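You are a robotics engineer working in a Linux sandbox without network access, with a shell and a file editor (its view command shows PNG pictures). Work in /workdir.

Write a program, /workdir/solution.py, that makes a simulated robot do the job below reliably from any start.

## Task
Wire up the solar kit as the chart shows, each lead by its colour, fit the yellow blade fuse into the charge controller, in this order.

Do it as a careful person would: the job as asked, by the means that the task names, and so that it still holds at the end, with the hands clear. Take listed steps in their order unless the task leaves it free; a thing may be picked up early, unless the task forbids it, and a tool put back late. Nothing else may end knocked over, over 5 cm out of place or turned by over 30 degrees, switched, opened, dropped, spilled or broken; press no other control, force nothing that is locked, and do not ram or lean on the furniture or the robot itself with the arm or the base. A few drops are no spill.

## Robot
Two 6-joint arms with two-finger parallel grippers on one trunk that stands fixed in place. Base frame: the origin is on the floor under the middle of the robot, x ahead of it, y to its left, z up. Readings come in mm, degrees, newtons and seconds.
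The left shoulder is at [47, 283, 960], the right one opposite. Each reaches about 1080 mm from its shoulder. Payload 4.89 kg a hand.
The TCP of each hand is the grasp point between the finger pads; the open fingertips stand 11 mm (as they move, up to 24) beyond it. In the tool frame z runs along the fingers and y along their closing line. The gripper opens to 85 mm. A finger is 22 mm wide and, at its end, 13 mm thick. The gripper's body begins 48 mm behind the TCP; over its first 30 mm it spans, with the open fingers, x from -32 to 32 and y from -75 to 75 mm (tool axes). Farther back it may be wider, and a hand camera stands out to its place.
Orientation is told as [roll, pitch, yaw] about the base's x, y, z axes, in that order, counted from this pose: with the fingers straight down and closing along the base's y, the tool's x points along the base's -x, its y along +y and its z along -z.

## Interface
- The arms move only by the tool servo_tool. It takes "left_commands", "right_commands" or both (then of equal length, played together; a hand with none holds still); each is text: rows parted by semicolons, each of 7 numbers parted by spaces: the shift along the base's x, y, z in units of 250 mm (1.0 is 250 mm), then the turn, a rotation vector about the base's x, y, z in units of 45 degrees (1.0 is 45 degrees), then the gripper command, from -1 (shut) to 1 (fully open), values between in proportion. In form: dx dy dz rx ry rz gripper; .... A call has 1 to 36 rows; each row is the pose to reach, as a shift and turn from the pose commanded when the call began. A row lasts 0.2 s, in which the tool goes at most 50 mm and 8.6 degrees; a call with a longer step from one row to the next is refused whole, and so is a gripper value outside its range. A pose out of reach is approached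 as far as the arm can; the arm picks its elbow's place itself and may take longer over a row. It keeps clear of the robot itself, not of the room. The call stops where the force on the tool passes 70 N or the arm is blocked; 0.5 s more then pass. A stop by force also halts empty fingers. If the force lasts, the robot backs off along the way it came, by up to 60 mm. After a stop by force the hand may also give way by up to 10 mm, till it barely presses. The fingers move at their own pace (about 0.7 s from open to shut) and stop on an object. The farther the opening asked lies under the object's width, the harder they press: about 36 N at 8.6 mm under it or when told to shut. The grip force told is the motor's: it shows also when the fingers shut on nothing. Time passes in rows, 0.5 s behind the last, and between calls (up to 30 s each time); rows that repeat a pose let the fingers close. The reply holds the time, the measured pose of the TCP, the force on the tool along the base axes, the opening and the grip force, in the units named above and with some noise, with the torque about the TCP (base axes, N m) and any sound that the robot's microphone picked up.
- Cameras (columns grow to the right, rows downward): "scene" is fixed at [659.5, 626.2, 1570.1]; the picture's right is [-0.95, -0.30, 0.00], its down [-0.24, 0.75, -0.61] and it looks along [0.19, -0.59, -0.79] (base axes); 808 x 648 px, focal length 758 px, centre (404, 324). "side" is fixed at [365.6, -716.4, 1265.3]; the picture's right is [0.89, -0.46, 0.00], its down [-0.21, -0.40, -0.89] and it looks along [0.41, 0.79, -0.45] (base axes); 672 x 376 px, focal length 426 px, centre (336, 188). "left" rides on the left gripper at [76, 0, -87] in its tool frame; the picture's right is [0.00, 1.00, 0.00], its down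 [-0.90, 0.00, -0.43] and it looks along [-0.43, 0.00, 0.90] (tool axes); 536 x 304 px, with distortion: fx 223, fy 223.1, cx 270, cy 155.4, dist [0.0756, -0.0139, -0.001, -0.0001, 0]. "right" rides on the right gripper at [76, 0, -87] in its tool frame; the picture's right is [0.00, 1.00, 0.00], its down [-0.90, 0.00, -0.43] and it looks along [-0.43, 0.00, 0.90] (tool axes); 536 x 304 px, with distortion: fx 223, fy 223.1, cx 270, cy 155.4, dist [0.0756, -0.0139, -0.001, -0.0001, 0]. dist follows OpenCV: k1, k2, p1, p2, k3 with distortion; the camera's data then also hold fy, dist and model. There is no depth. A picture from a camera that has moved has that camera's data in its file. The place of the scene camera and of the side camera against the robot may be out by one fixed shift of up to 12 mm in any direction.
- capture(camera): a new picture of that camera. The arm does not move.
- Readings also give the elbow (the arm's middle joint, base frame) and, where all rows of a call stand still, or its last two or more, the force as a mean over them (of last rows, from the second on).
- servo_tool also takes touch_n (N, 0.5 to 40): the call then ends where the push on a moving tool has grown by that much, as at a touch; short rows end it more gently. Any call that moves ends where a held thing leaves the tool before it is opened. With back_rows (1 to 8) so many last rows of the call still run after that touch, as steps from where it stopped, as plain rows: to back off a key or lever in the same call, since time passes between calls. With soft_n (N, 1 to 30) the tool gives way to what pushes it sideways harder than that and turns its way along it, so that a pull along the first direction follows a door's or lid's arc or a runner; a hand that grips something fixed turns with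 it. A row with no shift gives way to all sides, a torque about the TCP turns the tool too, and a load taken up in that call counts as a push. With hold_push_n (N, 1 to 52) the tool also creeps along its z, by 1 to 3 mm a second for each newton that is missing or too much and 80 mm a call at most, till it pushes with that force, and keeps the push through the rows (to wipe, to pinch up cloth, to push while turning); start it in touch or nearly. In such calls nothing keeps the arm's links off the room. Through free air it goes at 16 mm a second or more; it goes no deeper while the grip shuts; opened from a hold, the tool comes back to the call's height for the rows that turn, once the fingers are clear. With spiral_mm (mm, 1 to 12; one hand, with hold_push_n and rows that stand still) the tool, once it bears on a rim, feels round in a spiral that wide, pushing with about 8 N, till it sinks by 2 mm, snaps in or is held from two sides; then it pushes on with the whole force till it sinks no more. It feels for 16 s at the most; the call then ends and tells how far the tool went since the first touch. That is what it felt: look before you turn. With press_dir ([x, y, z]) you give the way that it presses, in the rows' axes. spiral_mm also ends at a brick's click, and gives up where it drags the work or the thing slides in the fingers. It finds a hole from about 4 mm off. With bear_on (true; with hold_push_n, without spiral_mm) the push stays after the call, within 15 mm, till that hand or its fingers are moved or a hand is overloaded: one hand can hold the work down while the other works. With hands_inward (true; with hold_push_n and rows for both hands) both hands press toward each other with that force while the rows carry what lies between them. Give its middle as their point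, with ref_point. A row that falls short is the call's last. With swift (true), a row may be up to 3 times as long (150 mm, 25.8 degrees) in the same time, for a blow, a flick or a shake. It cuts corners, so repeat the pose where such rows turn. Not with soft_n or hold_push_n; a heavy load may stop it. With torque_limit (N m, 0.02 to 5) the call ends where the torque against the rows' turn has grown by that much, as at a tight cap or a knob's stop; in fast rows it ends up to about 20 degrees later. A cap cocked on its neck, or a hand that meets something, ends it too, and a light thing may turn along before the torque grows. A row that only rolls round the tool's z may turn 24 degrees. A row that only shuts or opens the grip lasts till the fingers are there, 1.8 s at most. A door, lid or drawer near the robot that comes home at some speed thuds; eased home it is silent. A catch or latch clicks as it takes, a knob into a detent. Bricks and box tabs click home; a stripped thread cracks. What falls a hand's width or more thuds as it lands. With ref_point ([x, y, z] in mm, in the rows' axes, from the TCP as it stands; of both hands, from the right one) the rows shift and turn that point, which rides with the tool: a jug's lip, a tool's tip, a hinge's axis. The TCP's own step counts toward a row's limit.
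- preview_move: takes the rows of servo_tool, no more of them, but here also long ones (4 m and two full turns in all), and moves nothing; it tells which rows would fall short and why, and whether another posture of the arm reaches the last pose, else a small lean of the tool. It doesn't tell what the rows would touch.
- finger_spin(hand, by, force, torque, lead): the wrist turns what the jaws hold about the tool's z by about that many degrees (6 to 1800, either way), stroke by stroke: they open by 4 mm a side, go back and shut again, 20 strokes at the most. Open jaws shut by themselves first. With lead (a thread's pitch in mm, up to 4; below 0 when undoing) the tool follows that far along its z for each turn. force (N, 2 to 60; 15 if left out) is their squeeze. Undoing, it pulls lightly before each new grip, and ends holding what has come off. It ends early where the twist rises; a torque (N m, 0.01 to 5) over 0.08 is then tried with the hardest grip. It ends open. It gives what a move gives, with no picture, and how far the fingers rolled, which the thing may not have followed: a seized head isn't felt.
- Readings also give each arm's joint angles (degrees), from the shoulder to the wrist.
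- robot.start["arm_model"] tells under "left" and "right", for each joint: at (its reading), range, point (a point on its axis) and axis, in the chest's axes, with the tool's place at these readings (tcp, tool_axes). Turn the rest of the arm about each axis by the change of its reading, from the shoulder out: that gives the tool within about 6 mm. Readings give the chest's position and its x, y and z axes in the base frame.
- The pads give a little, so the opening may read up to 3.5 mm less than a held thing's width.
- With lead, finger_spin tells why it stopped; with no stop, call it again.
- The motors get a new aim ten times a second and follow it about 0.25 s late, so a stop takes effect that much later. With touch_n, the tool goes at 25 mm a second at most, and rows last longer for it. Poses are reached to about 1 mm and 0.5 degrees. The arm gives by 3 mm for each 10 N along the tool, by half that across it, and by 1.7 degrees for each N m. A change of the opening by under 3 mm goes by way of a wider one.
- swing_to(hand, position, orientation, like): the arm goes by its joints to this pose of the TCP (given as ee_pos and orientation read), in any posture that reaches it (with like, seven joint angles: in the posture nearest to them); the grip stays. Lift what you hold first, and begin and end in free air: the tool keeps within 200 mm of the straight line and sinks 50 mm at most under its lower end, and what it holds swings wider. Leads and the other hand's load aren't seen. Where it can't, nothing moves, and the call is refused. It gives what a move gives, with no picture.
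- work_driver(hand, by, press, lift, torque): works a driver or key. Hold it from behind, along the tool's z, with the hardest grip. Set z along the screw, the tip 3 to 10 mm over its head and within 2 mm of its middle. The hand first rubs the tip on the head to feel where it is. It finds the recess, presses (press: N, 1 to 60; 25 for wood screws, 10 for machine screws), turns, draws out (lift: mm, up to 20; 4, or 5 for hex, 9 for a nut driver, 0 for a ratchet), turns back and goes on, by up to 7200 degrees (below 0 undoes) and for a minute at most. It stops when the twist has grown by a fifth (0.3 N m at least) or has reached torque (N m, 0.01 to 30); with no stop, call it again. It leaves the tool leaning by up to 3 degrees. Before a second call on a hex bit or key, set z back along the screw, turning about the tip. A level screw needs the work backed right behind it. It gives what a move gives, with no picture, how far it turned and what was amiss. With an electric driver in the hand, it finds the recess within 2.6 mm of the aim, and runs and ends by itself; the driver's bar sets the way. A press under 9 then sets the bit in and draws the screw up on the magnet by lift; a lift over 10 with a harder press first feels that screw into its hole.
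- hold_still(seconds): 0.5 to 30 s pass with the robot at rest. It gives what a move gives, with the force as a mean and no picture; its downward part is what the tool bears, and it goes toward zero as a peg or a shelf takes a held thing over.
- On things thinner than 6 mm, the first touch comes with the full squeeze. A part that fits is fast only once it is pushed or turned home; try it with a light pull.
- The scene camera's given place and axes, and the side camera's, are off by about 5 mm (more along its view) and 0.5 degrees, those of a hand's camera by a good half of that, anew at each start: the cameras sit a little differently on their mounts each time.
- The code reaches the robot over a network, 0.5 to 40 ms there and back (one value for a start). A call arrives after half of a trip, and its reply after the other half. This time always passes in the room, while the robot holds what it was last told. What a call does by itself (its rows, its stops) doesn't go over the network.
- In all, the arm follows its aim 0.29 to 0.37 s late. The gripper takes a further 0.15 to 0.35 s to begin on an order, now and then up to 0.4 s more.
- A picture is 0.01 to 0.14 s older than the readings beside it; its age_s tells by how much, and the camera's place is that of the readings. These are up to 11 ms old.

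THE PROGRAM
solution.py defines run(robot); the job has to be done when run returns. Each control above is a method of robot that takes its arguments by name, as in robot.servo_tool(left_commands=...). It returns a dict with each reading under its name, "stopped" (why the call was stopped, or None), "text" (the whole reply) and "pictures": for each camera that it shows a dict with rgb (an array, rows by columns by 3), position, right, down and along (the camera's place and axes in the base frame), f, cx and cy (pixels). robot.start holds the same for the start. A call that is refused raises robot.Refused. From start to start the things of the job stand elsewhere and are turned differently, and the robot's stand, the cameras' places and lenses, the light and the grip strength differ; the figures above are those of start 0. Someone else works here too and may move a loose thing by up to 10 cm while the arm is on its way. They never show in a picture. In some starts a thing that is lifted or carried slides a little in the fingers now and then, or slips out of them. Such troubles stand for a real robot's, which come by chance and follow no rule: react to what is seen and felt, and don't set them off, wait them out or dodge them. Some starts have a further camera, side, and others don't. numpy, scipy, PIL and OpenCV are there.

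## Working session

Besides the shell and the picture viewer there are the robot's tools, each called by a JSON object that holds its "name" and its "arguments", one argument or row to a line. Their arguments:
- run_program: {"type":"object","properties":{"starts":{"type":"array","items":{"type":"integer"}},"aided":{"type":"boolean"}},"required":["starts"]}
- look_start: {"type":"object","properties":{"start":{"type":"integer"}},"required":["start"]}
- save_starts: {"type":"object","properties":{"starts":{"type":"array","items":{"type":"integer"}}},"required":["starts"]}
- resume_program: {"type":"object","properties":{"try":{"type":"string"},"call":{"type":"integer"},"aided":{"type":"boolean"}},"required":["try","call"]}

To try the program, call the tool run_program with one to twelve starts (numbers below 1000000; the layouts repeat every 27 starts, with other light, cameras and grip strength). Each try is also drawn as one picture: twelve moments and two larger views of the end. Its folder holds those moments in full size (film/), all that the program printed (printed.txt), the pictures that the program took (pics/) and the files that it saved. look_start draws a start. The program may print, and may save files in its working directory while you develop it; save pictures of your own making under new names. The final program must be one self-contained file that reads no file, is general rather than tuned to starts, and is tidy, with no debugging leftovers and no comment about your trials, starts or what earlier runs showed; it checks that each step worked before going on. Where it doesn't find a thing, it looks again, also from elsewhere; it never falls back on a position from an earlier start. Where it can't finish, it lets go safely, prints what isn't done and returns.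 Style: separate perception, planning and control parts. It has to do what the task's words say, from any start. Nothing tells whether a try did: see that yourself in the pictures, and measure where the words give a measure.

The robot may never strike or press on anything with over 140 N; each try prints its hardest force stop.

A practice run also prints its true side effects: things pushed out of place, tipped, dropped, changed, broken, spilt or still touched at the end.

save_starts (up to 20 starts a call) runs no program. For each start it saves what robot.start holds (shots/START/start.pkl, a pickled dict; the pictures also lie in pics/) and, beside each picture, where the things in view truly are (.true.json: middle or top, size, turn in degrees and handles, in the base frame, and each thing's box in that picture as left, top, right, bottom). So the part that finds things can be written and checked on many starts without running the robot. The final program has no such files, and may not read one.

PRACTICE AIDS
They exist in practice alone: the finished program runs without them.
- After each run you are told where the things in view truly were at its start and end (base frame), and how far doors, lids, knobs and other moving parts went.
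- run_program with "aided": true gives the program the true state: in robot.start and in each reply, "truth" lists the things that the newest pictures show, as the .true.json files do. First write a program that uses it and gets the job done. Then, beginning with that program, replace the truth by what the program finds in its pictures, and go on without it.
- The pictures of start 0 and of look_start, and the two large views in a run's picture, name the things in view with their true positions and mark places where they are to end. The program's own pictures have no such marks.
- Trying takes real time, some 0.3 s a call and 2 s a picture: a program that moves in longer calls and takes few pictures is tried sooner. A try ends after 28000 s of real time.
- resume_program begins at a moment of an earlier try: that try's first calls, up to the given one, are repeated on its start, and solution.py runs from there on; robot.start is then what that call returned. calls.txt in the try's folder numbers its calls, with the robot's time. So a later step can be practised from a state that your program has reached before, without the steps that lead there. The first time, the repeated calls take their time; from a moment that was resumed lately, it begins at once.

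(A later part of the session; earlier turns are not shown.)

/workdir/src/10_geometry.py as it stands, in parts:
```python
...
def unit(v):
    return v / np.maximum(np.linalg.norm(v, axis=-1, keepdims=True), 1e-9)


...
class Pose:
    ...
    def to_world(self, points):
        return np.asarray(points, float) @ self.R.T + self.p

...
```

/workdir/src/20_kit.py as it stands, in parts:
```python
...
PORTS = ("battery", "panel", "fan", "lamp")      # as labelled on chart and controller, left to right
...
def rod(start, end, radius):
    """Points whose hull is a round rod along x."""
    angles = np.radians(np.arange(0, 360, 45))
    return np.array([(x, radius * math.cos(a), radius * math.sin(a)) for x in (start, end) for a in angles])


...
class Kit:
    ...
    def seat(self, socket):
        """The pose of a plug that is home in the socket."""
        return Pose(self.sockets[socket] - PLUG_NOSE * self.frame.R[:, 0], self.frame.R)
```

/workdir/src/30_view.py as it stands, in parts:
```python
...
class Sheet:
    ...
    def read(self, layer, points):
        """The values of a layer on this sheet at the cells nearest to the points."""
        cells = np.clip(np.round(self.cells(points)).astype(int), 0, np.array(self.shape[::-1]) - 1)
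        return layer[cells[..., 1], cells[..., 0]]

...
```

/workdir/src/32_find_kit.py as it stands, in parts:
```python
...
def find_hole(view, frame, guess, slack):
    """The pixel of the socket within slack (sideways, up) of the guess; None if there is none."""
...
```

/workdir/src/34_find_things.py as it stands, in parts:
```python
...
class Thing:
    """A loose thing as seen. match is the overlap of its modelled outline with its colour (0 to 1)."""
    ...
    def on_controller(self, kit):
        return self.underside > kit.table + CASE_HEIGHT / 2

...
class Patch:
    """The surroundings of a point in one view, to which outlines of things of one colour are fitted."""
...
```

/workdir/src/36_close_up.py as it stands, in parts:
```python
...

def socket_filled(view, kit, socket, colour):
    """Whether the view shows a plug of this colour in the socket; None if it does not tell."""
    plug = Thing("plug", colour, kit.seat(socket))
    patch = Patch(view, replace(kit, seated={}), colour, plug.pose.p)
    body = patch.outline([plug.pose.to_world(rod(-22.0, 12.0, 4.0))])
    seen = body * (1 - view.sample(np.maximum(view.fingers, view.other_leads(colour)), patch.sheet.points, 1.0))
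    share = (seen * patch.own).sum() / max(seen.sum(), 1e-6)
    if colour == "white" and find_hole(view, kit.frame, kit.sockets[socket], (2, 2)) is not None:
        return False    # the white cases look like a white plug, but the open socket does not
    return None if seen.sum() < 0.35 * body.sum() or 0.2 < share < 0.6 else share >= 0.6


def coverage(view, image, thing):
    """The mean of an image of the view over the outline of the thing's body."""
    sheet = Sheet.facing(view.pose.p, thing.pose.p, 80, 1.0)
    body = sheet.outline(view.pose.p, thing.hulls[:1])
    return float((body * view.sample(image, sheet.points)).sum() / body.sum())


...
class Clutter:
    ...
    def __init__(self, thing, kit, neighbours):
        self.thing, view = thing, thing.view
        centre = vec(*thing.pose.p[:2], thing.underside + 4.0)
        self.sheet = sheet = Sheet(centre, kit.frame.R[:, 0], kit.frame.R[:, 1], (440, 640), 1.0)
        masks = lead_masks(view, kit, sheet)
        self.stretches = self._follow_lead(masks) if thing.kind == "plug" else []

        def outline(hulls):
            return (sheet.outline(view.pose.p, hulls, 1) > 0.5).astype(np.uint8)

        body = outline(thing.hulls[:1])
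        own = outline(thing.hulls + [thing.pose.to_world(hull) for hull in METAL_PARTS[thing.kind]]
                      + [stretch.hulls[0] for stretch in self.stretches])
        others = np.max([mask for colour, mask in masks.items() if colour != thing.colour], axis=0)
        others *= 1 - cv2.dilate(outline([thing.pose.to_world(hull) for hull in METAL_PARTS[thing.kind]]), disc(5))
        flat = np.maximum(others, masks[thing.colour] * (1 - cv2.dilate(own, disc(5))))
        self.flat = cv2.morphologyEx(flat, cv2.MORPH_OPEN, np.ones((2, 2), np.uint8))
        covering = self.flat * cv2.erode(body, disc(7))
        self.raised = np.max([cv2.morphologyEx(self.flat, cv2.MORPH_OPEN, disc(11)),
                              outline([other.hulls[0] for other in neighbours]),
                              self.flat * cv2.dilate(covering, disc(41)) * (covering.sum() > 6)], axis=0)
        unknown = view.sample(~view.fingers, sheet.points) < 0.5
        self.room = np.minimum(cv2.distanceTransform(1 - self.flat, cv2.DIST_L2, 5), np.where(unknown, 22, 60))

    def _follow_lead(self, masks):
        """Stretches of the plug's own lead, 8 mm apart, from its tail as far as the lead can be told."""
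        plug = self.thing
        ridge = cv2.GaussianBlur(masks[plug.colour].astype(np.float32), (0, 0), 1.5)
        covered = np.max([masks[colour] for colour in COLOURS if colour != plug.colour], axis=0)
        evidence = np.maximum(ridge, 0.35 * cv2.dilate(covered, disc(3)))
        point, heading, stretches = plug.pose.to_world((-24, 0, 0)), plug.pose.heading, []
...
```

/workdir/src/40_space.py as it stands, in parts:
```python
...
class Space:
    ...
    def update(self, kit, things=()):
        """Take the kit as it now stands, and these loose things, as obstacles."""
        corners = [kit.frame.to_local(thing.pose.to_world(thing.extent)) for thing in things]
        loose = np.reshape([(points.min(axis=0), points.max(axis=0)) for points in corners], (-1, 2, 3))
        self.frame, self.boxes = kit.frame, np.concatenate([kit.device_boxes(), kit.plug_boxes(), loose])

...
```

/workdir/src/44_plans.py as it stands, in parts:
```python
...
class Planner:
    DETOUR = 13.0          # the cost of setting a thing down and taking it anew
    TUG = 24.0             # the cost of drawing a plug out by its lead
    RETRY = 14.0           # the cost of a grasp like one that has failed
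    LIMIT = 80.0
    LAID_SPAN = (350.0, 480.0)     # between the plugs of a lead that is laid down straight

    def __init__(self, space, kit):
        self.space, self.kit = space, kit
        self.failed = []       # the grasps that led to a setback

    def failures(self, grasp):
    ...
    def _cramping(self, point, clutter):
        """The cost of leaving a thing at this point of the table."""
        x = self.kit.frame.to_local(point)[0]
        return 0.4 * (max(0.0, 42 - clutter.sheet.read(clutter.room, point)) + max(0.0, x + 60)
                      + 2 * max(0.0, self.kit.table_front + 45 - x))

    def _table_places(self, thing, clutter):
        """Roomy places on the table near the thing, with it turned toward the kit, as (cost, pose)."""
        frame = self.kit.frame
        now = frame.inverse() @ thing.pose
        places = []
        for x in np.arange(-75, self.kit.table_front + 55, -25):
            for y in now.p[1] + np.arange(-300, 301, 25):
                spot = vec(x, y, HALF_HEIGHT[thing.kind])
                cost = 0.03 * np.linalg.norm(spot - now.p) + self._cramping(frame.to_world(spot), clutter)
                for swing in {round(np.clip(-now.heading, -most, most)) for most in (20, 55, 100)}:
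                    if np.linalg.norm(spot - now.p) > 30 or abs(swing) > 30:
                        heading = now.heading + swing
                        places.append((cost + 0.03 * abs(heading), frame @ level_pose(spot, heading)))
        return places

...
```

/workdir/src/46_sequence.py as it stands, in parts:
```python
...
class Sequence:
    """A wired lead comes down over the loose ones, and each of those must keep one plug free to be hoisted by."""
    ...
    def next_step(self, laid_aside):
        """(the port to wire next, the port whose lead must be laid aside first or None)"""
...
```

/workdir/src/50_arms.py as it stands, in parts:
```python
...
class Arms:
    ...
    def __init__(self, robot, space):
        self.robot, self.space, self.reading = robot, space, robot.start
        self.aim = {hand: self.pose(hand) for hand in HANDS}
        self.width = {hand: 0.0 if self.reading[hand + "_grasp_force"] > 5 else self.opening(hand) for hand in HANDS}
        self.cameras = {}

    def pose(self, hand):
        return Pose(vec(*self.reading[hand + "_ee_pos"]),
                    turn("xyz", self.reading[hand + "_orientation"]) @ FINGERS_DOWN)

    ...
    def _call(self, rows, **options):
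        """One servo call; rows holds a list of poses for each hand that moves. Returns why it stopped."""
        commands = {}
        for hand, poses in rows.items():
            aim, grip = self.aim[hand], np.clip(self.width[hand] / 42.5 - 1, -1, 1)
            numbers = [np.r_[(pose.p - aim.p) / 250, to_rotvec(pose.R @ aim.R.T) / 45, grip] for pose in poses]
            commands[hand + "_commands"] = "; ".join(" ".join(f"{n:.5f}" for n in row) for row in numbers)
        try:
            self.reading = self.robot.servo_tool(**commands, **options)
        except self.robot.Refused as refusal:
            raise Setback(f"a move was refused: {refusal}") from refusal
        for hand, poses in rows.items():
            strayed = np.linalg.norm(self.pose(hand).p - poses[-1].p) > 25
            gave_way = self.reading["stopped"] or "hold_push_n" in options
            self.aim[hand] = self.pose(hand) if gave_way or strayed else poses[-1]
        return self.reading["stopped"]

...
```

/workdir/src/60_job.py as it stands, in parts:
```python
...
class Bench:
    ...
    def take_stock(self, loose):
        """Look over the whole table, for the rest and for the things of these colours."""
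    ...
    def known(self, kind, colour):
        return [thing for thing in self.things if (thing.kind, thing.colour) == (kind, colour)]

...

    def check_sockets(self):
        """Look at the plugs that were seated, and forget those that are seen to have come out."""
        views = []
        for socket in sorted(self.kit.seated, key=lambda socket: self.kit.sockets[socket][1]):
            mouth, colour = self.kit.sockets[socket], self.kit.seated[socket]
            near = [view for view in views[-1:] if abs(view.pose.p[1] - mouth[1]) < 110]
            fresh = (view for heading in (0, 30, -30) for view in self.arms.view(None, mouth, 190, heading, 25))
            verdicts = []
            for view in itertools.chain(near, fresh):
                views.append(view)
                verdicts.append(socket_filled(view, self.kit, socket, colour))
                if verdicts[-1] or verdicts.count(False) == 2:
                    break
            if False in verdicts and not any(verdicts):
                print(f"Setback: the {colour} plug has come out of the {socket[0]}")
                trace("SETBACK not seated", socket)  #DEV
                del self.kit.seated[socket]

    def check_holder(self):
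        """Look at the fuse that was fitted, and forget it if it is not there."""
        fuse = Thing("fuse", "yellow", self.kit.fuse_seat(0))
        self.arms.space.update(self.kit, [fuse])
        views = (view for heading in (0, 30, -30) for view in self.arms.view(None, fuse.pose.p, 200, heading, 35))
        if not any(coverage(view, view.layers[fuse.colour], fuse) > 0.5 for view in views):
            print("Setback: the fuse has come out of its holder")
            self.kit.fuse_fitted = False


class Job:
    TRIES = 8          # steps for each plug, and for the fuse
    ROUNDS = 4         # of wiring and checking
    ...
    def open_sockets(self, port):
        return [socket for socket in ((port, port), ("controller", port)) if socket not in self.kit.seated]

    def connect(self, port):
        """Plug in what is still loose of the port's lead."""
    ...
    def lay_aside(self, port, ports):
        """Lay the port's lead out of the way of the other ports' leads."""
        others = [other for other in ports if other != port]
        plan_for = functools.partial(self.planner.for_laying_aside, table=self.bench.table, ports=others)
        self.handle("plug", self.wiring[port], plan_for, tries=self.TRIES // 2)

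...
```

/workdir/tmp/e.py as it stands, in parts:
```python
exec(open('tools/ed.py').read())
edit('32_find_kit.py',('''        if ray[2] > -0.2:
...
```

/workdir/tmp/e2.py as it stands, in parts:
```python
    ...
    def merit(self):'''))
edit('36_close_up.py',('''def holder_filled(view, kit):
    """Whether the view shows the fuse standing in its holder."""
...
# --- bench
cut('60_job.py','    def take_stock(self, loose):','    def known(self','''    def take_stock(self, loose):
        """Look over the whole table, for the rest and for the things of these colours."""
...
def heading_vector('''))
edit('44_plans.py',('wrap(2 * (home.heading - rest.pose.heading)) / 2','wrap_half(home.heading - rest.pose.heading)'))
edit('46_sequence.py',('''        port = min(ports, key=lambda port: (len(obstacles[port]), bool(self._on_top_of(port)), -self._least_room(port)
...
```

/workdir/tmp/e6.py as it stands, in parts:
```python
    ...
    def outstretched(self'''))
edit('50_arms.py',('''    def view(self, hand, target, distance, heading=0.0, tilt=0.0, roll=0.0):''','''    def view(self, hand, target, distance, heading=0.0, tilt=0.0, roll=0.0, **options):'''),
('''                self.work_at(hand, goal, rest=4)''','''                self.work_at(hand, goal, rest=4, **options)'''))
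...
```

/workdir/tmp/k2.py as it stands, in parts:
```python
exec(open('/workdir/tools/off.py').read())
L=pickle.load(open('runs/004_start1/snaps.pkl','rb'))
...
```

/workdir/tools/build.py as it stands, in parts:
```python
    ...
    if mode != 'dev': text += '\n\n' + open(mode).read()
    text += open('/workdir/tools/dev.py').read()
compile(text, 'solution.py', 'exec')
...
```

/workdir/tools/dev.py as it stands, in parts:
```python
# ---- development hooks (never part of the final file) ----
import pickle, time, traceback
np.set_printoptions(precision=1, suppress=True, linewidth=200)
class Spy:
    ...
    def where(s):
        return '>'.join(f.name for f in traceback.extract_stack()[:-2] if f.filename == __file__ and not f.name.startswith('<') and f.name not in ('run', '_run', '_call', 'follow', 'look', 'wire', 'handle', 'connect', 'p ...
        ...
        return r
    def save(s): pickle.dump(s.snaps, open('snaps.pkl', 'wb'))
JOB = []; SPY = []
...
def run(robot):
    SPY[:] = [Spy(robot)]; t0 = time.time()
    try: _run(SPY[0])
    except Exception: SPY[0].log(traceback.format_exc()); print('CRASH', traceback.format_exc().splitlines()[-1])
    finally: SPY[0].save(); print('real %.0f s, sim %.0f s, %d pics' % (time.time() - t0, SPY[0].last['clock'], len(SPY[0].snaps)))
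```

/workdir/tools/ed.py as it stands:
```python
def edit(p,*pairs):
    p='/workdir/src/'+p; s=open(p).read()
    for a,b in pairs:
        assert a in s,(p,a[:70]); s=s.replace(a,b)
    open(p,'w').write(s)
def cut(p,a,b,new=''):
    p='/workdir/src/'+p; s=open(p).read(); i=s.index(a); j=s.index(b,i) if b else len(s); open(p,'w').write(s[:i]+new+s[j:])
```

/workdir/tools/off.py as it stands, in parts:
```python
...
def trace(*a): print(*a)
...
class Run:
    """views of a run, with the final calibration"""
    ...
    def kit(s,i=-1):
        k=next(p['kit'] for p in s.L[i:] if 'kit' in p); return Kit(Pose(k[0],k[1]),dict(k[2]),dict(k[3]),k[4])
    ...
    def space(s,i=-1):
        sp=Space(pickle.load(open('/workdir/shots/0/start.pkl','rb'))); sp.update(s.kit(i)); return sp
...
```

```bash
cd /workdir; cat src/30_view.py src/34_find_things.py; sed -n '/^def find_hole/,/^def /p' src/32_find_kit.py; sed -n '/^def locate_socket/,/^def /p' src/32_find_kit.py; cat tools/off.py
```

```text
# ======================================================================================
# Perception
# ======================================================================================

def ramp(x, low, high):
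    return np.clip((x - low) / (high - low), 0.0, 1.0)


def disc(diameter):
    return cv2.getStructuringElement(cv2.MORPH_ELLIPSE, (int(diameter) | 1,) * 2)


def first_hit(origin, rays, boxes):
    """Distance along each ray to the nearest of the boxes; infinite where it misses them all."""
    inverse = (1.0 / np.where(np.abs(rays) < 1e-6, 1e-6, rays)).astype(np.float32)
    nearest = np.full(rays.shape[:-1], np.inf, np.float32)
    for low, high in (boxes - origin).astype(np.float32):
        a, b = low * inverse, high * inverse
        near, far = np.minimum(a, b), np.maximum(a, b)
        enter = np.maximum(np.maximum(near[..., 0], near[..., 1]), near[..., 2])
        leave = np.minimum(np.minimum(far[..., 0], far[..., 1]), far[..., 2])
        nearest = np.where((enter <= leave) & (leave > 0), np.minimum(nearest, enter), nearest)
    return nearest


def on_level(eye, point, height):
    """Where the line of sight through the point meets a level plane."""
    return eye + (point - eye) * (height - eye[2]) / (point[2] - eye[2])


def grown(boxes, margin):
    return boxes + np.array([[-margin], [margin]])


class Camera:
    """A hand camera: its lens, how it really sits on its mount, and how the table looks to it."""

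    def __init__(self, picture):
        self.focal = vec(picture["f"], picture.get("fy", picture["f"]))
        self.centre = vec(picture["cx"], picture["cy"])
        self.dist = np.array(picture.get("dist", np.zeros(5)), float)
        self.mount = Pose(np.zeros(3), np.eye(3))
        self.table_tint = None
        height, width = picture["rgb"].shape[:2]
        pixels = np.dstack(np.meshgrid(np.arange(width), np.arange(height))).reshape(-1, 1, 2)
        flat = cv2.undistortPoints((pixels - self.centre) / self.focal, np.eye(3), self.dist)
        self.rays = unit(np.dstack([flat.reshape(height, width, 2), np.ones((height, width))]))

    def project(self, points):
        """Pixels of points given in the camera's frame; far outside the picture if out of sight."""
        depth = np.maximum(points[..., 2], 1e-3)
        x, y = points[..., 0] / depth, points[..., 1] / depth
        r2 = x * x + y * y
        k1, k2, p1, p2, k3 = self.dist
        gain = 1 + r2 * (k1 + r2 * (k2 + r2 * k3))
        bent = np.stack([x * gain + 2 * p1 * x * y + p2 * (r2 + 2 * x * x),
                         y * gain + p1 * (r2 + 2 * y * y) + 2 * p2 * x * y], -1)
        return np.where(r2[..., None] < 2.5, bent * self.focal + self.centre, -1e4)


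class View:
    """One picture with its colour layers. Tints are log colour ratios, less those of the table."""

    def __init__(self, camera, picture, tool, opening):
        self.camera, self.tool = camera, tool
        axes = np.column_stack([picture["right"], picture["down"], picture["along"]])
        self.told = Pose(np.array(picture["position"], float), Rotation.from_matrix(axes).as_matrix())
        self.rays = camera.rays @ self.pose.R.T
        self.fingers = np.isfinite(first_hit(tool.to_local(self.pose.p), self.rays @ tool.R,
                                             grown(finger_boxes(opening), 1.0)))
        logs = np.log(picture["rgb"].astype(np.float32) + 6.0)
        self.bright = logs[..., 1]
        tint = cv2.GaussianBlur(np.dstack([logs[..., 0] - self.bright, logs[..., 2] - self.bright]), (0, 0), 0.7)
        if camera.table_tint is None:
            camera.table_tint = self._commonest_warm_tint(tint)
        tint -= camera.table_tint
        self.warm, self.cool = tint[..., 0], tint[..., 1]
        self.bare = (np.abs(self.warm) < 0.04) & (np.abs(self.cool) < 0.08) & ~self.fingers & (self.bright > 3.9)
        self.light = self.bright - self._table_brightness()
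        self.layers = self._colour_layers()
        self._depths = {}

    @property
    def pose(self):
        return self.told @ self.camera.mount

    def _commonest_warm_tint(self, tint):
        """The table is the largest bright, warm-coloured surface in sight."""
        values = tint[~self.fingers & (self.bright > 4.2) & (tint[..., 0] - tint[..., 1] > 0.25)]
        middle = np.median(values, axis=0)
        for radius in (0.15, 0.08, 0.05):
            middle = np.median(values[np.linalg.norm(values - middle, axis=1) < radius], axis=0)
        return middle

    def _table_brightness(self):
        """How bright the bare table is around each pixel, shadows included."""
        weight = self.bare.astype(np.float32)
        overall = float(np.median(self.bright[self.bare])) if self.bare.any() else 4.9
        total = cv2.blur(self.bright * weight, (41, 41)) + 0.01 * overall
        return total / (cv2.blur(weight, (41, 41)) + 0.01)

    def _colour_layers(self):
        """For each colour, how far each pixel belongs to it (0 to 1)."""
        warm, cool, light = self.warm, self.cool, self.light
        red = ramp(warm + 0.5 * np.minimum(cool, 0), 0.22, 0.5)
        blue = ramp(np.minimum(cool, 0.6 * cool - 0.7 * warm), 0.27, 0.47)
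        yellow = ramp(-cool + 0.4 * np.minimum(light, 0), 0.25, 0.5) * ramp(warm, -0.25, -0.12) * (1 - red)
        vivid = cv2.dilate(np.maximum(red, blue), disc(5))
        grey = ramp(0.9 * cool - 0.45 * warm, 0.06, 0.15) * (1 - vivid)
        wood = ramp(0.55 * warm - 0.85 * cool, 0.05, 0.11) * ramp(warm, 0.02, 0.05)
        wood *= 1 - cv2.dilate(np.maximum(red, yellow), disc(5))
        return {"red": red, "blue": blue, "yellow": yellow, "grey": grey, "wood": wood,
                "white": grey * ramp(light, -0.45, -0.15),
                "green": ramp(-warm - np.maximum(cool, 0), 0.15, 0.35),
                "black": ramp(-light, 0.55, 0.85) * (np.abs(warm) < 0.25)}

    def other_leads(self, colour):
        """How far each pixel belongs to a lead of another colour, blurred fringes included."""
        others = cv2.dilate(np.max([self.layers[other] for other in COLOURS if other != colour], axis=0), disc(3))
        return others * (1 - self.layers[colour])

    def project(self, points):
        return self.camera.project(self.pose.to_local(points))

    def sample(self, image, points, outside=0.0):
        pixels = self.project(points).astype(np.float32)
        return cv2.remap(np.asarray(image, np.float32), pixels[..., 0], pixels[..., 1], cv2.INTER_LINEAR,
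                         borderMode=cv2.BORDER_CONSTANT, borderValue=outside)

    def ray(self, pixel):
        return self.rays[int(round(pixel[1])), int(round(pixel[0]))]

    def depth_to(self, frame, boxes):
        """For each pixel, the distance to the nearest of the boxes, which are given in frame."""
        key = (frame.p.tobytes(), boxes.tobytes())
        if key not in self._depths:
            self._depths[key] = first_hit(frame.to_local(self.pose.p), self.rays @ frame.R, boxes)
        return self._depths[key]


class Sheet:
    """A rectangular grid of points on a plane, onto which a view can be laid."""

    def __init__(self, centre, across, down, size, pitch):
        self.centre, self.across, self.down, self.pitch = np.asarray(centre, float), across, down, pitch
        self.normal = np.cross(across, down)
        self.shape = (int(size[1] / pitch) | 1, int(size[0] / pitch) | 1)
        self.middle = (vec(*self.shape[::-1]) - 1) / 2
        self.points = self.at(np.dstack(np.meshgrid(np.arange(self.shape[1]), np.arange(self.shape[0]))))

    @classmethod
    def facing(cls, eye, centre, size, pitch):
        along = unit(centre - eye)
        across = unit(np.cross(along, vec(0.31, 0.95, 0.05) if abs(along[2]) > 0.6 else UP))
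        return cls(centre, across, np.cross(along, across), (size, size), pitch)

    def at(self, cells):
        offsets = (np.asarray(cells, float) - self.middle) * self.pitch
        return self.centre + offsets[..., :1] * self.across + offsets[..., 1:] * self.down

    def cells(self, points):
        offsets = points - self.centre
        return np.stack([offsets @ self.across, offsets @ self.down], -1) / self.pitch + self.middle

    def read(self, layer, points):
        """The values of a layer on this sheet at the cells nearest to the points."""
        cells = np.clip(np.round(self.cells(points)).astype(int), 0, np.array(self.shape[::-1]) - 1)
        return layer[cells[..., 1], cells[..., 0]]

    def cells_seen(self, eye, points):
        """The cells in line with the points, as seen from the eye."""
        normal, rays = self.normal, points - eye
        return self.cells(eye + rays * ((self.centre - eye) @ normal / (rays @ normal))[:, None])

    def outline(self, eye, hulls, fine=3):
        """The share of each cell that convex bodies cover, as seen from the eye."""
        canvas = np.zeros((self.shape[0] * fine, self.shape[1] * fine), np.uint8)
        for hull in hulls:
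            corners = np.round(((self.cells_seen(eye, hull) + 0.5) * fine - 0.5) * 16).astype(np.int32)
            cv2.fillConvexPoly(canvas, cv2.convexHull(corners), 255, cv2.LINE_8, 4)
        return cv2.resize(canvas, self.shape[::-1], interpolation=cv2.INTER_AREA).astype(np.float32) / 255


# --- The loose things -----------------------------------------------------------------

@dataclass
class Thing:
    """A loose thing as seen. match is the overlap of its modelled outline with its colour (0 to 1)."""
    kind: str
    colour: str
    pose: Pose
    match: float = 1.0
    trust: float = 1.0      # grows as the view is nearer, steeper and less obstructed
    view: View = None

    @property
    def name(self):
        return "fuse rest" if self.kind == "rest" else f"{self.colour} {self.kind}"

    @property
    def hulls(self):
        return [self.pose.to_world(hull) for hull in SHAPES[self.kind]]

    @property
    def size(self):
        return np.ptp(SHAPES[self.kind][0], axis=0)

    @property
    def extent(self):
        """Points of the thing's outline in its own frame, with what sticks out of it."""
        return np.vstack([box_corners(-self.size / 2, self.size / 2), *METAL_PARTS[self.kind]])

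    @property
    def underside(self):
        return self.pose.p[2] - HALF_HEIGHT[self.kind]

    def on_controller(self, kit):
        return self.underside > kit.table + CASE_HEIGHT / 2

    @property
    def merit(self):
        return (self.match - 0.6) * min(self.trust, 1.0)

    def distance(self, point):
        return float(np.linalg.norm((self.pose.p - point)[:2]))


def hidden_pixels(view, kit, colour, distance):
    """Pixels that tell nothing of a thing of this colour that lies at this distance."""
    hidden = view.fingers | (view.depth_to(kit.frame, grown(kit.plug_boxes(), 2.0)) < distance)
    devices = view.depth_to(kit.frame, grown(kit.device_boxes(), 2.0))
    if colour in ("red", "yellow"):
        return hidden | (devices < distance - 12)
    return hidden | np.isfinite(devices)


def descend(cost, start, steps):
    """A local minimum of cost near start; steps are the sizes of the first moves."""
    simplex = np.vstack([start, start + np.diag(steps)])
    result = minimize(cost, start, method="Nelder-Mead",
                      options={"initial_simplex": simplex, "xatol": 0.15, "fatol": 0.5, "maxfev": 50 * len(start)})
    return result.x, result.fun


class Patch:
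    """The surroundings of a point in one view, to which outlines of things of one colour are fitted."""

    def __init__(self, view, kit, colour, centre):
        self.view, self.colour, self.eye = view, colour, view.pose.p
        distance = float(np.linalg.norm(centre - self.eye))
        self.sheet = Sheet.facing(self.eye, centre, 120, max(0.8, distance / 240))
        self.own = self.sample(view.layers[colour])
        self.known = 1 - view.sample(hidden_pixels(view, kit, colour, distance), self.sheet.points, 1.0)
        self.weight = self.known * (1 - 0.9 * self.sample(view.other_leads(colour)))
        coloured = self.own * self.known * (colour != "white")
        self.no_metal = cv2.blur(np.maximum(self.sample(view.bare), coloured), (3, 3))
        self.leave_out([])

    def sample(self, image):
        return self.view.sample(image, self.sheet.points)

    def outline(self, hulls):
        return self.sheet.outline(self.eye, hulls)

    def leave_out(self, neighbours):
        """From now on, the colour that these things explain counts for nothing."""
        self.taken = self.outline([hull for thing in neighbours for hull in thing.hulls])
        self.costs = self.weight * (1 - 2 * self.own) * (1 - self.taken) + 0.1 * self.taken

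    def misfit(self, thing):
        """Falls as the outline covers more of the colour and less of anything else; in mm squared."""
        misfit = float((self.costs * self.outline(thing.hulls)).sum()) * self.sheet.pitch ** 2
        if thing.kind == "plug":
            barrel = self.sheet.cells_seen(self.eye, thing.pose.to_world([(x, 0, 1) for x in (18, 20, 22)]))
            misfit += 70 * ndimage.map_coordinates(self.no_metal, barrel.T[::-1], order=1).mean()
        return misfit

    def settle(self, thing):
        """(the thing moved and turned on its surface to where it fits best, its misfit)"""
        def placed(values):
            return replace(thing, pose=level_pose((*values[:2], thing.pose.p[2]), values[2]))

        values, misfit = descend(lambda v: self.misfit(placed(v)), vec(*thing.pose.p[:2], thing.pose.heading),
                                 vec(2, 2, 8))
        return placed(values), misfit

    def search(self, kind, surface, near=None):
        """(the thing of this kind that fits best around the patch's middle or near a point, its misfit)"""
        height = surface + HALF_HEIGHT[kind]
        middle = on_level(self.eye, self.sheet.centre, height)
        around, reach = (middle, 28) if near is None else (near, 10)
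        around = self.sheet.at(self.sheet.cells_seen(self.eye, around[None]))
        far = np.linalg.norm(self.sheet.points - around, axis=2) > reach
        starts = []
        for heading in range(0, 360 if kind == "plug" else 180, 15):
            thing = Thing(kind, self.colour, level_pose(middle, heading), view=self.view)
            scores = cv2.filter2D(self.costs, -1, self.outline(thing.hulls), borderType=cv2.BORDER_CONSTANT)
            cell = np.unravel_index(np.where(far, np.inf, scores).argmin(), scores.shape)
            starts.append(replace(thing, pose=level_pose(on_level(self.eye, self.sheet.points[cell], height), heading)))
        starts.sort(key=self.misfit)
        rival = next(other for other in starts if abs(wrap(other.pose.heading - starts[0].pose.heading)) > 40)
        return min(self.settle(starts[0]), self.settle(rival), key=lambda fit: fit[1])

    def judged(self, thing):
        """The thing with its match and its trust."""
        outline = self.outline(thing.hulls)
        bulky = cv2.morphologyEx(self.own, cv2.MORPH_OPEN, disc(7 / self.sheet.pitch))
        ring = cv2.dilate(outline, disc(9 / self.sheet.pitch)) * (1 - outline) * self.weight * (1 - self.taken)
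        seen = (outline * self.weight).sum()
        match = (outline * self.weight * self.own).sum() / max(seen + (ring * bulky).sum(), 1e-6)
        sight = thing.pose.p - self.eye
        trust = (seen / max(outline.sum(), 1e-6)) ** 2 * -unit(sight)[2] * 300 / np.linalg.norm(sight)
        return replace(thing, match=float(match), trust=float(trust))

    def blade_evidence(self, fuse):
        """How clearly two stripes stand out from their surroundings on the side of the fuse that its x points to."""
        view = self.view
        strip = Sheet(fuse.pose.to_world((16, 0, 0)), fuse.pose.R[:, 1], fuse.pose.R[:, 0], (32, 8), 0.5)
        hidden = np.maximum(strip.outline(self.eye, fuse.hulls), view.sample(view.fingers, strip.points, 1.0))
        hidden = np.maximum(hidden, view.sample(view.other_leads("white"), strip.points))
        weight = 1 - cv2.dilate(hidden, disc(3))
        image = np.dstack([view.sample(channel, strip.points) for channel in (view.bright, view.warm, view.cool)])
        profile = (image * weight[..., None]).sum(axis=0) / (weight.sum(axis=0)[:, None] + 1e-3)
        steps = np.abs(profile[4:] - profile[:-4]).sum(axis=1) * np.minimum(weight[:, 4:], weight[:, :-4]).mean(axis=0)
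        return min(half.mean() for half in np.array_split(np.minimum(steps, 0.2), 2))

    def explain(self, kinds, surface):
        """Fit things of these kinds in turn, each to the colour left over; returns (things, their total misfit)."""
        things, total = [], 0.0
        for kind in kinds:
            self.leave_out(things)
            thing, misfit = self.search(kind, surface)
            if misfit > -0.35 * thing.size[0] * thing.size[1]:
                break
            things.append(thing)
            total += misfit
        for index, thing in enumerate(things):
            self.leave_out(things[:index] + things[index + 1:])
            if len(things) > 1:
                fits = self.settle(thing), self.search(thing.kind, surface, thing.pose.p)
                thing = min(fits, key=lambda fit: fit[1])[0]
            if thing.kind == "fuse":
                flipped = replace(thing, pose=level_pose(thing.pose.p, thing.pose.heading + 180))
                thing = max(thing, flipped, key=self.blade_evidence)
            things[index] = self.judged(thing)
        return things, total


def find_things(view, kit, colour, centre, size, fuse_too=False):
    """The things of this colour on the table, within a rectangle along and across the kit's x."""
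    sheet = Sheet(vec(*centre[:2], kit.table + 7.0), kit.frame.R[:, 0], kit.frame.R[:, 1], size, 1.25)
    sight = sheet.points - view.pose.p
    distance = np.linalg.norm(sight, axis=2)
    devices = view.depth_to(kit.frame, grown(kit.device_boxes(), 2.0))
    searched = (distance < 560) & (-sight[..., 2] > 0.42 * distance)
    searched &= view.sample(np.minimum(devices, 1e4), sheet.points) > distance - 12
    searched &= cv2.blur(view.sample(view.bare, sheet.points), (49, 49)) > 0.08
    searched &= kit.on_table(sheet.points, -4.0)
    known = ~hidden_pixels(view, kit, colour, 0.0) & np.isinf(view.depth_to(kit.frame, grown(kit.plug_boxes(), 3.0)))
    mask = ((view.sample(view.layers[colour] * known, sheet.points) > 0.5) & searched).astype(np.uint8)
    covered = view.sample(view.other_leads(colour), sheet.points) > 0.3
    mask |= cv2.morphologyEx(mask, cv2.MORPH_CLOSE, disc(11)) & (covered | (colour == "wood"))
    readings = [("rest",)] if colour == "wood" else [("plug", "plug"), ("fuse", "plug")][:1 + fuse_too]
    bulk = cv2.GaussianBlur(cv2.distanceTransform(mask, cv2.DIST_L2, 5) * sheet.pitch, (0, 0), 3.0)
    things = []
    for _ in range(6):
        cell = np.unravel_index(bulk.argmax(), bulk.shape)
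        if bulk[cell] < (9.0 if colour == "wood" else 2.5):
            break
        spot = sheet.points[cell]
        patch = Patch(view, kit, colour, spot)
        found = min((patch.explain(kinds, kit.table) for kinds in readings), key=lambda reading: reading[1])[0]
        things += [thing for thing in found if thing.match > 0.7]
        for point in [spot] + [thing.pose.p for thing in found if thing.distance(spot) < 24]:
            cv2.circle(bulk, np.round(sheet.cells(point)).astype(int), 45 if colour == "wood" else 13, 0, -1)
    return distinct(things)


def find_on_controller(view, kit):
    """The fuse, in a list, if it lies on the controller's top."""
    sheet = Sheet(kit.frame.to_world((60, 0, CASE_HEIGHT + 7)), kit.frame.R[:, 0], kit.frame.R[:, 1], (120, 220), 1.25)
    bulk = cv2.blur(view.sample(view.layers["yellow"] * ~view.fingers, sheet.points), (13, 13))
    cell = np.unravel_index(bulk.argmax(), bulk.shape)
    if bulk[cell] < 0.6:
        return []
    found = Patch(view, kit, "yellow", sheet.points[cell]).explain(("fuse",), kit.table + CASE_HEIGHT)[0]
    return [fuse for fuse in found if fuse.match > 0.66]


def distinct(things):
    """Of sightings of one and the same thing, keep the best."""
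    kept = []
    for thing in sorted(things, key=lambda thing: -thing.merit):
        if all(other.colour != thing.colour or other.distance(thing.pose.p) > 12 for other in kept):
            kept.append(thing)
    return kept
def find_hole(view, frame, guess, slack):
    """The pixel of the socket within slack (sideways, up) of the guess; None if there is none."""
    sheet = face_sheet(frame, guess, (2 * slack[0] + 12, 2 * slack[1] + 12), 0.25)
    contrast, roundness = hole_contrast(view, sheet)
    inner = (slice(24, -24), slice(24, -24))
    row, column = np.add(np.unravel_index(np.argmax(roundness[inner]), roundness[inner].shape), 24)
    if roundness[row, column] < 0.07:
        return None
    window = contrast[row - 8:row + 9, column - 8:column + 9]
    weight = np.maximum(window - 0.7 * window.max(), 0)
    offset = np.array(ndimage.center_of_mass(weight))[::-1] - 8
    return view.project(sheet.at(vec(column, row) + offset))


def port_mouths(frame):
def locate_socket(views, frame, guess):
    """The socket's mouth from views of it; None unless two of them agree."""
    found = [(view, find_hole(view, frame, guess, (22, 5))) for view in views]
    found = [(view, pixel) for view, pixel in found if pixel is not None]
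    for size in range(len(found), 1, -1):
        for group in itertools.combinations(found, size):
            fit = least_squares(
                lambda p, group=group: np.r_[np.ravel([view.project(p) - pixel for view, pixel in group]) / 0.4,
                                             frame.to_local(p)[0] / 1.5], guess)
            if np.abs(fit.fun).max() < 3.0:
                return fit.x
    return None


def find_table_front(views, frame):
"""offline helpers: load the src parts as one namespace"""
import glob, pickle, sys, time
sys.path.insert(0,'/workdir/tools')
from mont import montage
for _f in sorted(glob.glob('/workdir/src/*.py')): exec(compile(open(_f).read(),_f,'exec'))
def mkview(p,cams):
    h=p['cam']; st=p['state']
    if h not in cams: cams[h]=Camera(p)
    v=View(cams[h],p,Pose(vec(*st[h+'_ee_pos']),turn('xyz',st[h+'_orientation'])@FINGERS_DOWN),st[h+'_opening'])
    v.rgb=p['rgb']; v.name=p.get('name'); return v
def draw(v,things=(),s=1.5,im=None):
    im=cv2.resize(v.rgb if im is None else im,None,fx=s,fy=s,interpolation=cv2.INTER_CUBIC)
    for t in things:
        for hull in SHAPES[t.kind]+(BLADES if t.kind=='fuse' else []):
            uv=v.project(t.pose.to_world(hull))
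            if uv.min()<-999: continue
            cv2.polylines(im,[cv2.convexHull(((uv+.5)*s-.5).round().astype('i4'))],True,(0,255,0),1)
        u=(v.project(t.pose.p)*s).astype(int); cv2.putText(im,'%s%.2f'%(t.kind[0],t.match),(int(u[0])+10,int(u[1])-12),0,0.4,(0,0,0),1)
    return im
def trace(*a): print(*a)
JOB=[]
np.set_printoptions(precision=1,suppress=True,linewidth=190)
class Run:
    """views of a run, with the final calibration"""
    def __init__(s,name):
        s.dir=sorted(glob.glob(f'/workdir/runs/{name}'))[-1]; s.L=pickle.load(open(s.dir+'/snaps.pkl','rb')); s.cams={}
        for p in s.L:
            if p['cam'] not in s.cams: s.cams[p['cam']]=Camera(p)
            c=s.cams[p['cam']]
            if 'mount' in p: c.mount=Pose(*p['mount']); c.table_tint=p['tint']
        s.start=int(s.dir.split('start')[-1])
    def view(s,i): return mkview(s.L[i],s.cams)
    def kit(s,i=-1):
        k=next(p['kit'] for p in s.L[i:] if 'kit' in p); return Kit(Pose(k[0],k[1]),dict(k[2]),dict(k[3]),k[4])
    def named(s,n): return [i for i,p in enumerate(s.L) if n in p['name']]
    def truth(s,i,n): return [np.array(t['centre']) for t in s.L[i]['truth'] or [] if n in t['name']]
    def space(s,i=-1):
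        sp=Space(pickle.load(open('/workdir/shots/0/start.pkl','rb'))); sp.update(s.kit(i)); return sp
def boxes(v,kit,s=1.5,bx=None):
    im=cv2.resize(v.rgb,None,fx=s,fy=s,interpolation=cv2.INTER_CUBIC)
    for lo,hi in (kit.device_boxes() if bx is None else bx):
        if hi[1]-lo[1]>1000: continue
        C=box_corners(lo,hi)
        for i,j in itertools.combinations(range(8),2):
            if bin(i^j).count('1')==1:
                uv=v.project(kit.frame.to_world(np.linspace(C[i],C[j],8)))
                if uv.min()>-999: cv2.polylines(im,[(((uv+.5)*s-.5)*16).round().astype('i4')],False,(255,0,255),1,cv2.LINE_AA,4)
    return im
```

```bash
cd /workdir && cat tools/ed.py | head -30 && cat > tmp/e1.py <<'EOF'
exec(open('tools/ed.py').read())
cut('36_close_up.py', 'def socket_filled', 'def coverage', '''def socket_filled(view, kit, socket, colour):
    """False if the view shows the socket's open mouth, True if it shows a plug of this colour there, else None."""
    if find_hole(view, kit.frame, kit.sockets[socket], (2, 2)) is not None:
        return False
    plug = Thing("plug", colour, kit.seat(socket))
    patch = Patch(view, replace(kit, seated={}), colour, plug.pose.p)
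    body = patch.outline([plug.pose.to_world(rod(-22.0, 12.0, 4.0))])
    seen = body * patch.weight      # leaves out the cases behind a plug that may have their colour
    trace("filled", socket, "%.2f %.2f" % (seen.sum() / body.sum(), (seen * patch.own).sum() / max(seen.sum(), 1e-6)))  #DEV
    return True if seen.sum() > 0.3 * body.sum() and (seen * patch.own).sum() > 0.6 * seen.sum() else None


''')
edit('36_close_up.py', ('''        self.room = np.minimum(cv2.distanceTransform(1 - self.flat, cv2.DIST_L2, 5), np.where(unknown, 22, 60))
''', '''        self.room = np.minimum(cv2.distanceTransform(1 - self.flat, cv2.DIST_L2, 5), np.where(unknown, 22, 60))
        self._wired = [masks[colour] for colour in set(kit.seated.values()) - {thing.colour}]

    def beyond_wired_lead(self, point):
        """Whether a wired lead lies between the thing and the point."""
        line = np.linspace(self.thing.pose.p, point, 300)
        return any(self.sheet.read(mask, line).any() for mask in self._wired)
'''))
edit('44_plans.py', ('''    RETRY = 14.0 ''', '''    WRAP = 20.0            # the cost of taking a thing over a wired lead, round which its own lead may wrap
    RETRY = 14.0 '''),
 ('''                cost = 0.03 * np.linalg.norm(spot - now.p) + self._cramping(frame.to_world(spot), clutter)
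''', '''                cost = (0.03 * np.linalg.norm(spot - now.p) + self._cramping(frame.to_world(spot), clutter)
                        + self.WRAP * clutter.beyond_wired_lead(frame.to_world(spot)))
'''))
edit('50_arms.py', ('''        self.cameras = {}
''', '''        self.cameras = {}
        self.heard_pop = False      # as of a plug that leaves its socket; kept till the sockets are checked
'''), ('''        for hand, poses in rows.items():
            strayed''', '''        self.heard_pop |= "pop" in str(self.reading.get("heard", ""))
        for hand, poses in rows.items():
            strayed'''))
cut('60_job.py', '    def check_sockets', '    def check_holder', '''    def check_sockets(self):
        """Look at the plugs that were seated, and forget those that have come out."""
        self.arms.heard_pop, doubtful = False, dict(self.kit.seated)
        self.arms.space.update(self.kit, [thing for thing in self.things if thing.on_controller(self.kit)])
        for socket in sorted(doubtful, key=lambda socket: self.kit.sockets[socket][1]):
            for view in self._socket_views(socket, doubtful):
                near = [other for other in doubtful if abs((self.kit.sockets[other] - view.pose.p)[1]) < 110]
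                for other in near:
                    filled = socket_filled(view, self.kit, other, doubtful[other])
                    if filled is not None:
                        del doubtful[other]
                    if filled is False:
                        self._unseat(other)
        if doubtful:
            self.take_stock(sorted(set(doubtful.values())))
            for socket, colour in doubtful.items():
                if self.known("plug", colour):
                    self._unseat(socket)

    def _socket_views(self, socket, doubtful):
        """Views of the socket from one side after another, for as long as it is in doubt."""
        for look in ((190, 0, 25), (230, 0, 0), (190, 30, 25), (190, -30, 25)):
            if socket in doubtful:
                yield from self.arms.view(None, self.kit.sockets[socket], *look)

    def _unseat(self, socket):
        print(f"Setback: the {self.kit.seated.pop(socket)} plug has come out of the {socket[0]}")
        trace("SETBACK not seated", socket)  #DEV

''')
EOF
grep -n "def cut" -A12 tools/ed.py >/dev/null; echo ok
```

```text
def edit(p,*pairs):
    p='/workdir/src/'+p; s=open(p).read()
    for a,b in pairs:
        assert a in s,(p,a[:70]); s=s.replace(a,b)
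    open(p,'w').write(s)
def cut(p,a,b,new=''):
    p='/workdir/src/'+p; s=open(p).read(); i=s.index(a); j=s.index(b,i) if b else len(s); open(p,'w').write(s[:i]+new+s[j:])
ok
```

```bash
cd /workdir && python3 - <<'EOF'
s=open('tmp/e1.py').read()
i=s.index("cut('60_job.py', '    def check_sockets'")
s=s[:i]+'''cut('60_job.py', '    def check_sockets', '    def check_holder', \'\'\'    def check_sockets(self):
        """Look at the plugs that were seated, and forget those that have come out."""
        self.arms.heard_pop, views = False, []
        for socket in sorted(self.kit.seated, key=lambda socket: self.kit.sockets[socket][1]):
            mouth, colour, filled = self.kit.sockets[socket], self.kit.seated[socket], None
            near = [view for view in views[-1:] if abs(view.pose.p[1] - mouth[1]) < 110]
            fresh = (view for look in self.SOCKET_LOOKS for view in self.arms.view(None, mouth, *look))
            for view in itertools.chain(near, fresh):
                views, filled = [view], socket_filled(view, self.kit, socket, colour)
                if filled is not None:
                    break
            if filled is None:
                self.take_stock([colour])
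                filled = not self.known("plug", colour)
            if not filled:
                print(f"Setback: the {colour} plug has come out of the {socket[0]}")
                trace("SETBACK not seated", socket)  #DEV
                del self.kit.seated[socket]

\'\'\')
edit('60_job.py', (\'\'\'    def __init__(self, arms, kit):
        self.arms, self.kit = arms, kit
        self.things\'\'\', \'\'\'    SOCKET_LOOKS = ((190, 0, 25), (230, 0, 0), (190, 30, 25), (190, -30, 25))      # (distance, heading, tilt)

    def __init__(self, arms, kit):
        self.arms, self.kit = arms, kit
        self.things\'\'\'))
cut('60_job.py', '    def wire_loose_leads', '    def restore_rest', \'\'\'    def finish_leads(self):
        """Plug in the leads that hang by one plug."""
        for port in PORTS:
            if len(self.open_sockets(port)) == 1:
                self.connect(port)

    def wire(self):
        """Wire the leads one by one, laying aside first what is in their way."""
        self.finish_leads()
        ports, laid_aside = [port for port in PORTS if len(self.open_sockets(port)) == 2], []
        while ports:
            self.bench.take_stock([self.wiring[port] for port in ports])
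            plugs = {port: [plug.pose.p for plug in self.bench.known("plug", self.wiring[port])] for port in ports}
            port, obstacle = Sequence(self.kit, self.wiring, self.bench.table, plugs).next_step(laid_aside)
            trace("order", port, obstacle)  #DEV
            if obstacle is None:
                self.connect(port)
                ports.remove(port)
            else:
                self.lay_aside(obstacle, ports)
                laid_aside.append(obstacle)
            if self.arms.heard_pop:
                self.bench.check_sockets()
                self.finish_leads()

\'\'\')
edit('36_close_up.py', (\'\'\'    if find_hole(view, kit.frame, kit.sockets[socket], (2, 2)) is not None:
        return False
\'\'\', \'\'\'    facing = unit(kit.sockets[socket] - view.pose.p) @ kit.frame.R[:, 0] > 0.5
    if facing and find_hole(view, kit.frame, kit.sockets[socket], (2, 2)) is not None:
        return False
\'\'\'))
'''
open('tmp/e1.py','w').write(s)
EOF
python3 tmp/e1.py && python3 - <<'EOF'
import re
p='/workdir/tools/dev.py'; s=open(p).read()
s=s.replace("def save(s): pickle.dump(s.snaps, open('snaps.pkl', 'wb'))","def save(s): pickle.dump([dict(p, rgb=cv2.imencode('.png', p['rgb'])[1].tobytes()) for p in s.snaps], open('snaps.pkl', 'wb'))")
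s=s.replace("import pickle, time, traceback","import pickle, resource, time, traceback")
s=s.replace("'real %.0f s, sim %.0f s, %d pics' % (time.time() - t0, SPY[0].last['clock'], len(SPY[0].snaps))","'real %.0f s, cpu %.0f s, %d MB, %d pics' % (time.time() - t0, time.process_time(), resource.getrusage(resource.RUSAGE_SELF).ru_maxrss / 1024, len(SPY[0].snaps))")
open(p,'w').write(s)
p='/workdir/tools/off.py'; s=open(p).read()
s=s.replace("        for p in s.L:\n            if p['cam'] not in","        for p in s.L:\n            if isinstance(p['rgb'],bytes): p['rgb']=cv2.imdecode(np.frombuffer(p['rgb'],np.uint8),1)\n            if p['cam'] not in")
open(p,'w').write(s)
EOF
cat tmp/m.py | head -20; ls runs/*/snaps.pkl | wc -l
cat > tmp/sf.py <<'EOF'
exec(open('/workdir/tools/off.py').read())
def trace(*a): global last; last=a[-1]
import collections
W=dict(battery='red',panel='yellow',fan='blue',lamp='white')
for name in sys.argv[1:]:
    r=Run(name); kit=r.kit(); out=collections.defaultdict(list)
    for i,p in enumerate(r.L):
        if not ('check_sockets' in p['name'] or '_locate_sockets' in p['name'] or '_calibrate' in p['name']): continue
        v=r.view(i); seated=r.kit(i).seated if 'check' in p['name'] else {}
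        for s,m in kit.sockets.items():
            if abs(v.pose.p[1]-m[1])<110 and np.linalg.norm(v.pose.p-m)<300:
                last=''; f=socket_filled(v,kit,s,W[s[1]]); out[(s in seated, s[0][:3]+'/'+s[1][:3])].append({True:'T',False:'F',None:'N'}[f]+('(%s)'%last if last else ''))
    print(name)
    for k in sorted(out): print('  ',k,' '.join(out[k]))
EOF
python3 tmp/sf.py 017_start1083 017_start1179
```

```text
"""m.py RUN/i RUN/j ... [c=] [s=]"""
import pickle,cv2,sys,glob
sys.path.insert(0,'/workdir/tools')
from mont import montage
o=dict(x.split('=') for x in sys.argv[1:] if '=' in x); s=float(o.get('s',1)); ims=[];lab=[];C={}
for a in sys.argv[1:]:
    if '=' in a: continue
    r,I=a.split('/')
    if r not in C: C[r]=pickle.load(open(sorted(glob.glob(f'/workdir/runs/{r}/snaps.pkl'))[-1],'rb'))
    for i in I.split(','):
        ims.append(cv2.resize(C[r][int(i)]['rgb'][::-1,::-1],None,fx=s,fy=s,interpolation=cv2.INTER_AREA if s<1 else cv2.INTER_CUBIC)); lab.append(r[-3:]+'/'+i)
montage(ims,int(o.get('c',3)),'/workdir/tmp/a.png',lab)
30
017_start1083
   (False, 'bat/bat') F F
   (False, 'con/bat') F
   (False, 'fan/fan') F F
   (False, 'lam/lam') F
   (False, 'pan/pan') F
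   (True, 'bat/bat') T(1.00 0.98)
   (True, 'con/bat') T(1.00 0.97)
   (True, 'con/fan') T(0.32 0.94) T(0.33 0.89)
   (True, 'con/lam') T(0.32 0.84)
   (True, 'con/pan') T(1.00 0.98) T(1.00 0.99)
   (True, 'fan/fan') T(0.31 0.91)
   (True, 'lam/lam') T(0.33 0.84)
   (True, 'pan/pan') T(1.00 0.99)
017_start1179
   (False, 'bat/bat') F F
   (False, 'con/bat') F
   (False, 'fan/fan') F F
   (False, 'lam/lam') F
   (False, 'pan/pan') F
   (True, 'bat/bat') T(1.00 0.98)
   (True, 'con/bat') T(1.00 0.98)
   (True, 'con/fan') N(0.29 0.91) N(0.28 0.87)
   (True, 'con/lam') N(0.29 0.77)
   (True, 'con/pan') T(1.00 0.97) T(1.00 0.98)
   (True, 'fan/fan') T(0.31 0.91)
   (True, 'lam/lam') T(0.32 0.79)
   (True, 'pan/pan') T(1.00 0.98)
```

```bash
cd /workdir && cat tools/build.py && sed -n '/^class Pose/,/^def level_pose/p' src/10_geometry.py && grep -n "def tool_axes" -A6 src/10_geometry.py && grep -n "STYLES" -A3 src/42_grasps.py | head -40
```

```text
"""build.py [final | dev | exp/file.py]"""
import glob, sys, re
mode = sys.argv[1] if len(sys.argv) > 1 else 'dev'
text = ''.join(open(f).read() for f in sorted(glob.glob('/workdir/src/*.py')))
if mode == 'final':
    text = ''.join(l for l in text.splitlines(True) if '#DEV' not in l)
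else:
    if mode != 'dev': text += '\n\n' + open(mode).read()
    text += open('/workdir/tools/dev.py').read()
compile(text, 'solution.py', 'exec')
open('/workdir/solution.py', 'w').write(text)
print(len(text.splitlines()), 'lines')
class Pose:
    """A frame: its origin, and its axes as the columns of a matrix."""
    p: np.ndarray
    R: np.ndarray

    def __matmul__(self, other):
        return Pose(self.p + self.R @ other.p, self.R @ other.R)

    def inverse(self):
        return Pose(-self.R.T @ self.p, self.R.T)

    def to_world(self, points):
        return np.asarray(points, float) @ self.R.T + self.p

    def to_local(self, points):
        return (np.asarray(points, float) - self.p) @ self.R

    def shifted(self, offset):
        return Pose(self.p + offset, self.R)

    def turned(self, rotvec, pivot):
        R = from_rotvec(rotvec)
        return Pose(pivot + R @ (self.p - pivot), R @ self.R)

    @property
    def heading(self):
        return heading_of(self.R[:, 0])


def level_pose(point, heading):
56:def tool_axes(heading, tilt=0.0, roll=0.0):
57-    """Fingers lean toward the heading by tilt and to its left by roll; the camera rides behind."""
58-    return turn("z", heading) @ turn("x", roll) @ turn("y", -tilt) @ FINGERS_DOWN
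59-
60-
61-@dataclass
62-class Pose:
42:PLUGGING_STYLES = styles(5.5, spin={0: 0}, skew={0: 0, 12: 3, -12: 3, 24: 12, -24: 12},
43-                         tilt={25: 0, 15: 2, 35: 3, 5: 5}, roll={0: 0, 10: 8, -10: 8}, along={-2: 0, -7: 4, 2: 5},
44-                         spare={14: 0, 7: 4}, rise={1.5: 0, 4.6: 4})
45:FITTING_STYLES = styles(1.0, spin={180: 0}, skew={0: 0}, tilt={-55: 0, -48: 2}, roll={0: 0}, along={-4: 0},
46-                        spare={12: 0, 8: 3}, rise={0.8: 0})
47:MOVING_STYLES = {
48-    "plug": sorted(end_on_styles(11.0, 3.7) + styles(
49-        5.5, spin={0: 0, 180: 2}, skew={0: 0, 20: 5, -20: 5}, tilt={15: 0, 30: 2, 0: 1, -15: 2, -30: 4},
50-        roll={0: 0, 10: 5, -10: 5}, along={0: 0, -12: 4, 12: 4}, spare={14: 0, 7: 4}, rise={1.5: 0, 4.6: 4})),
```

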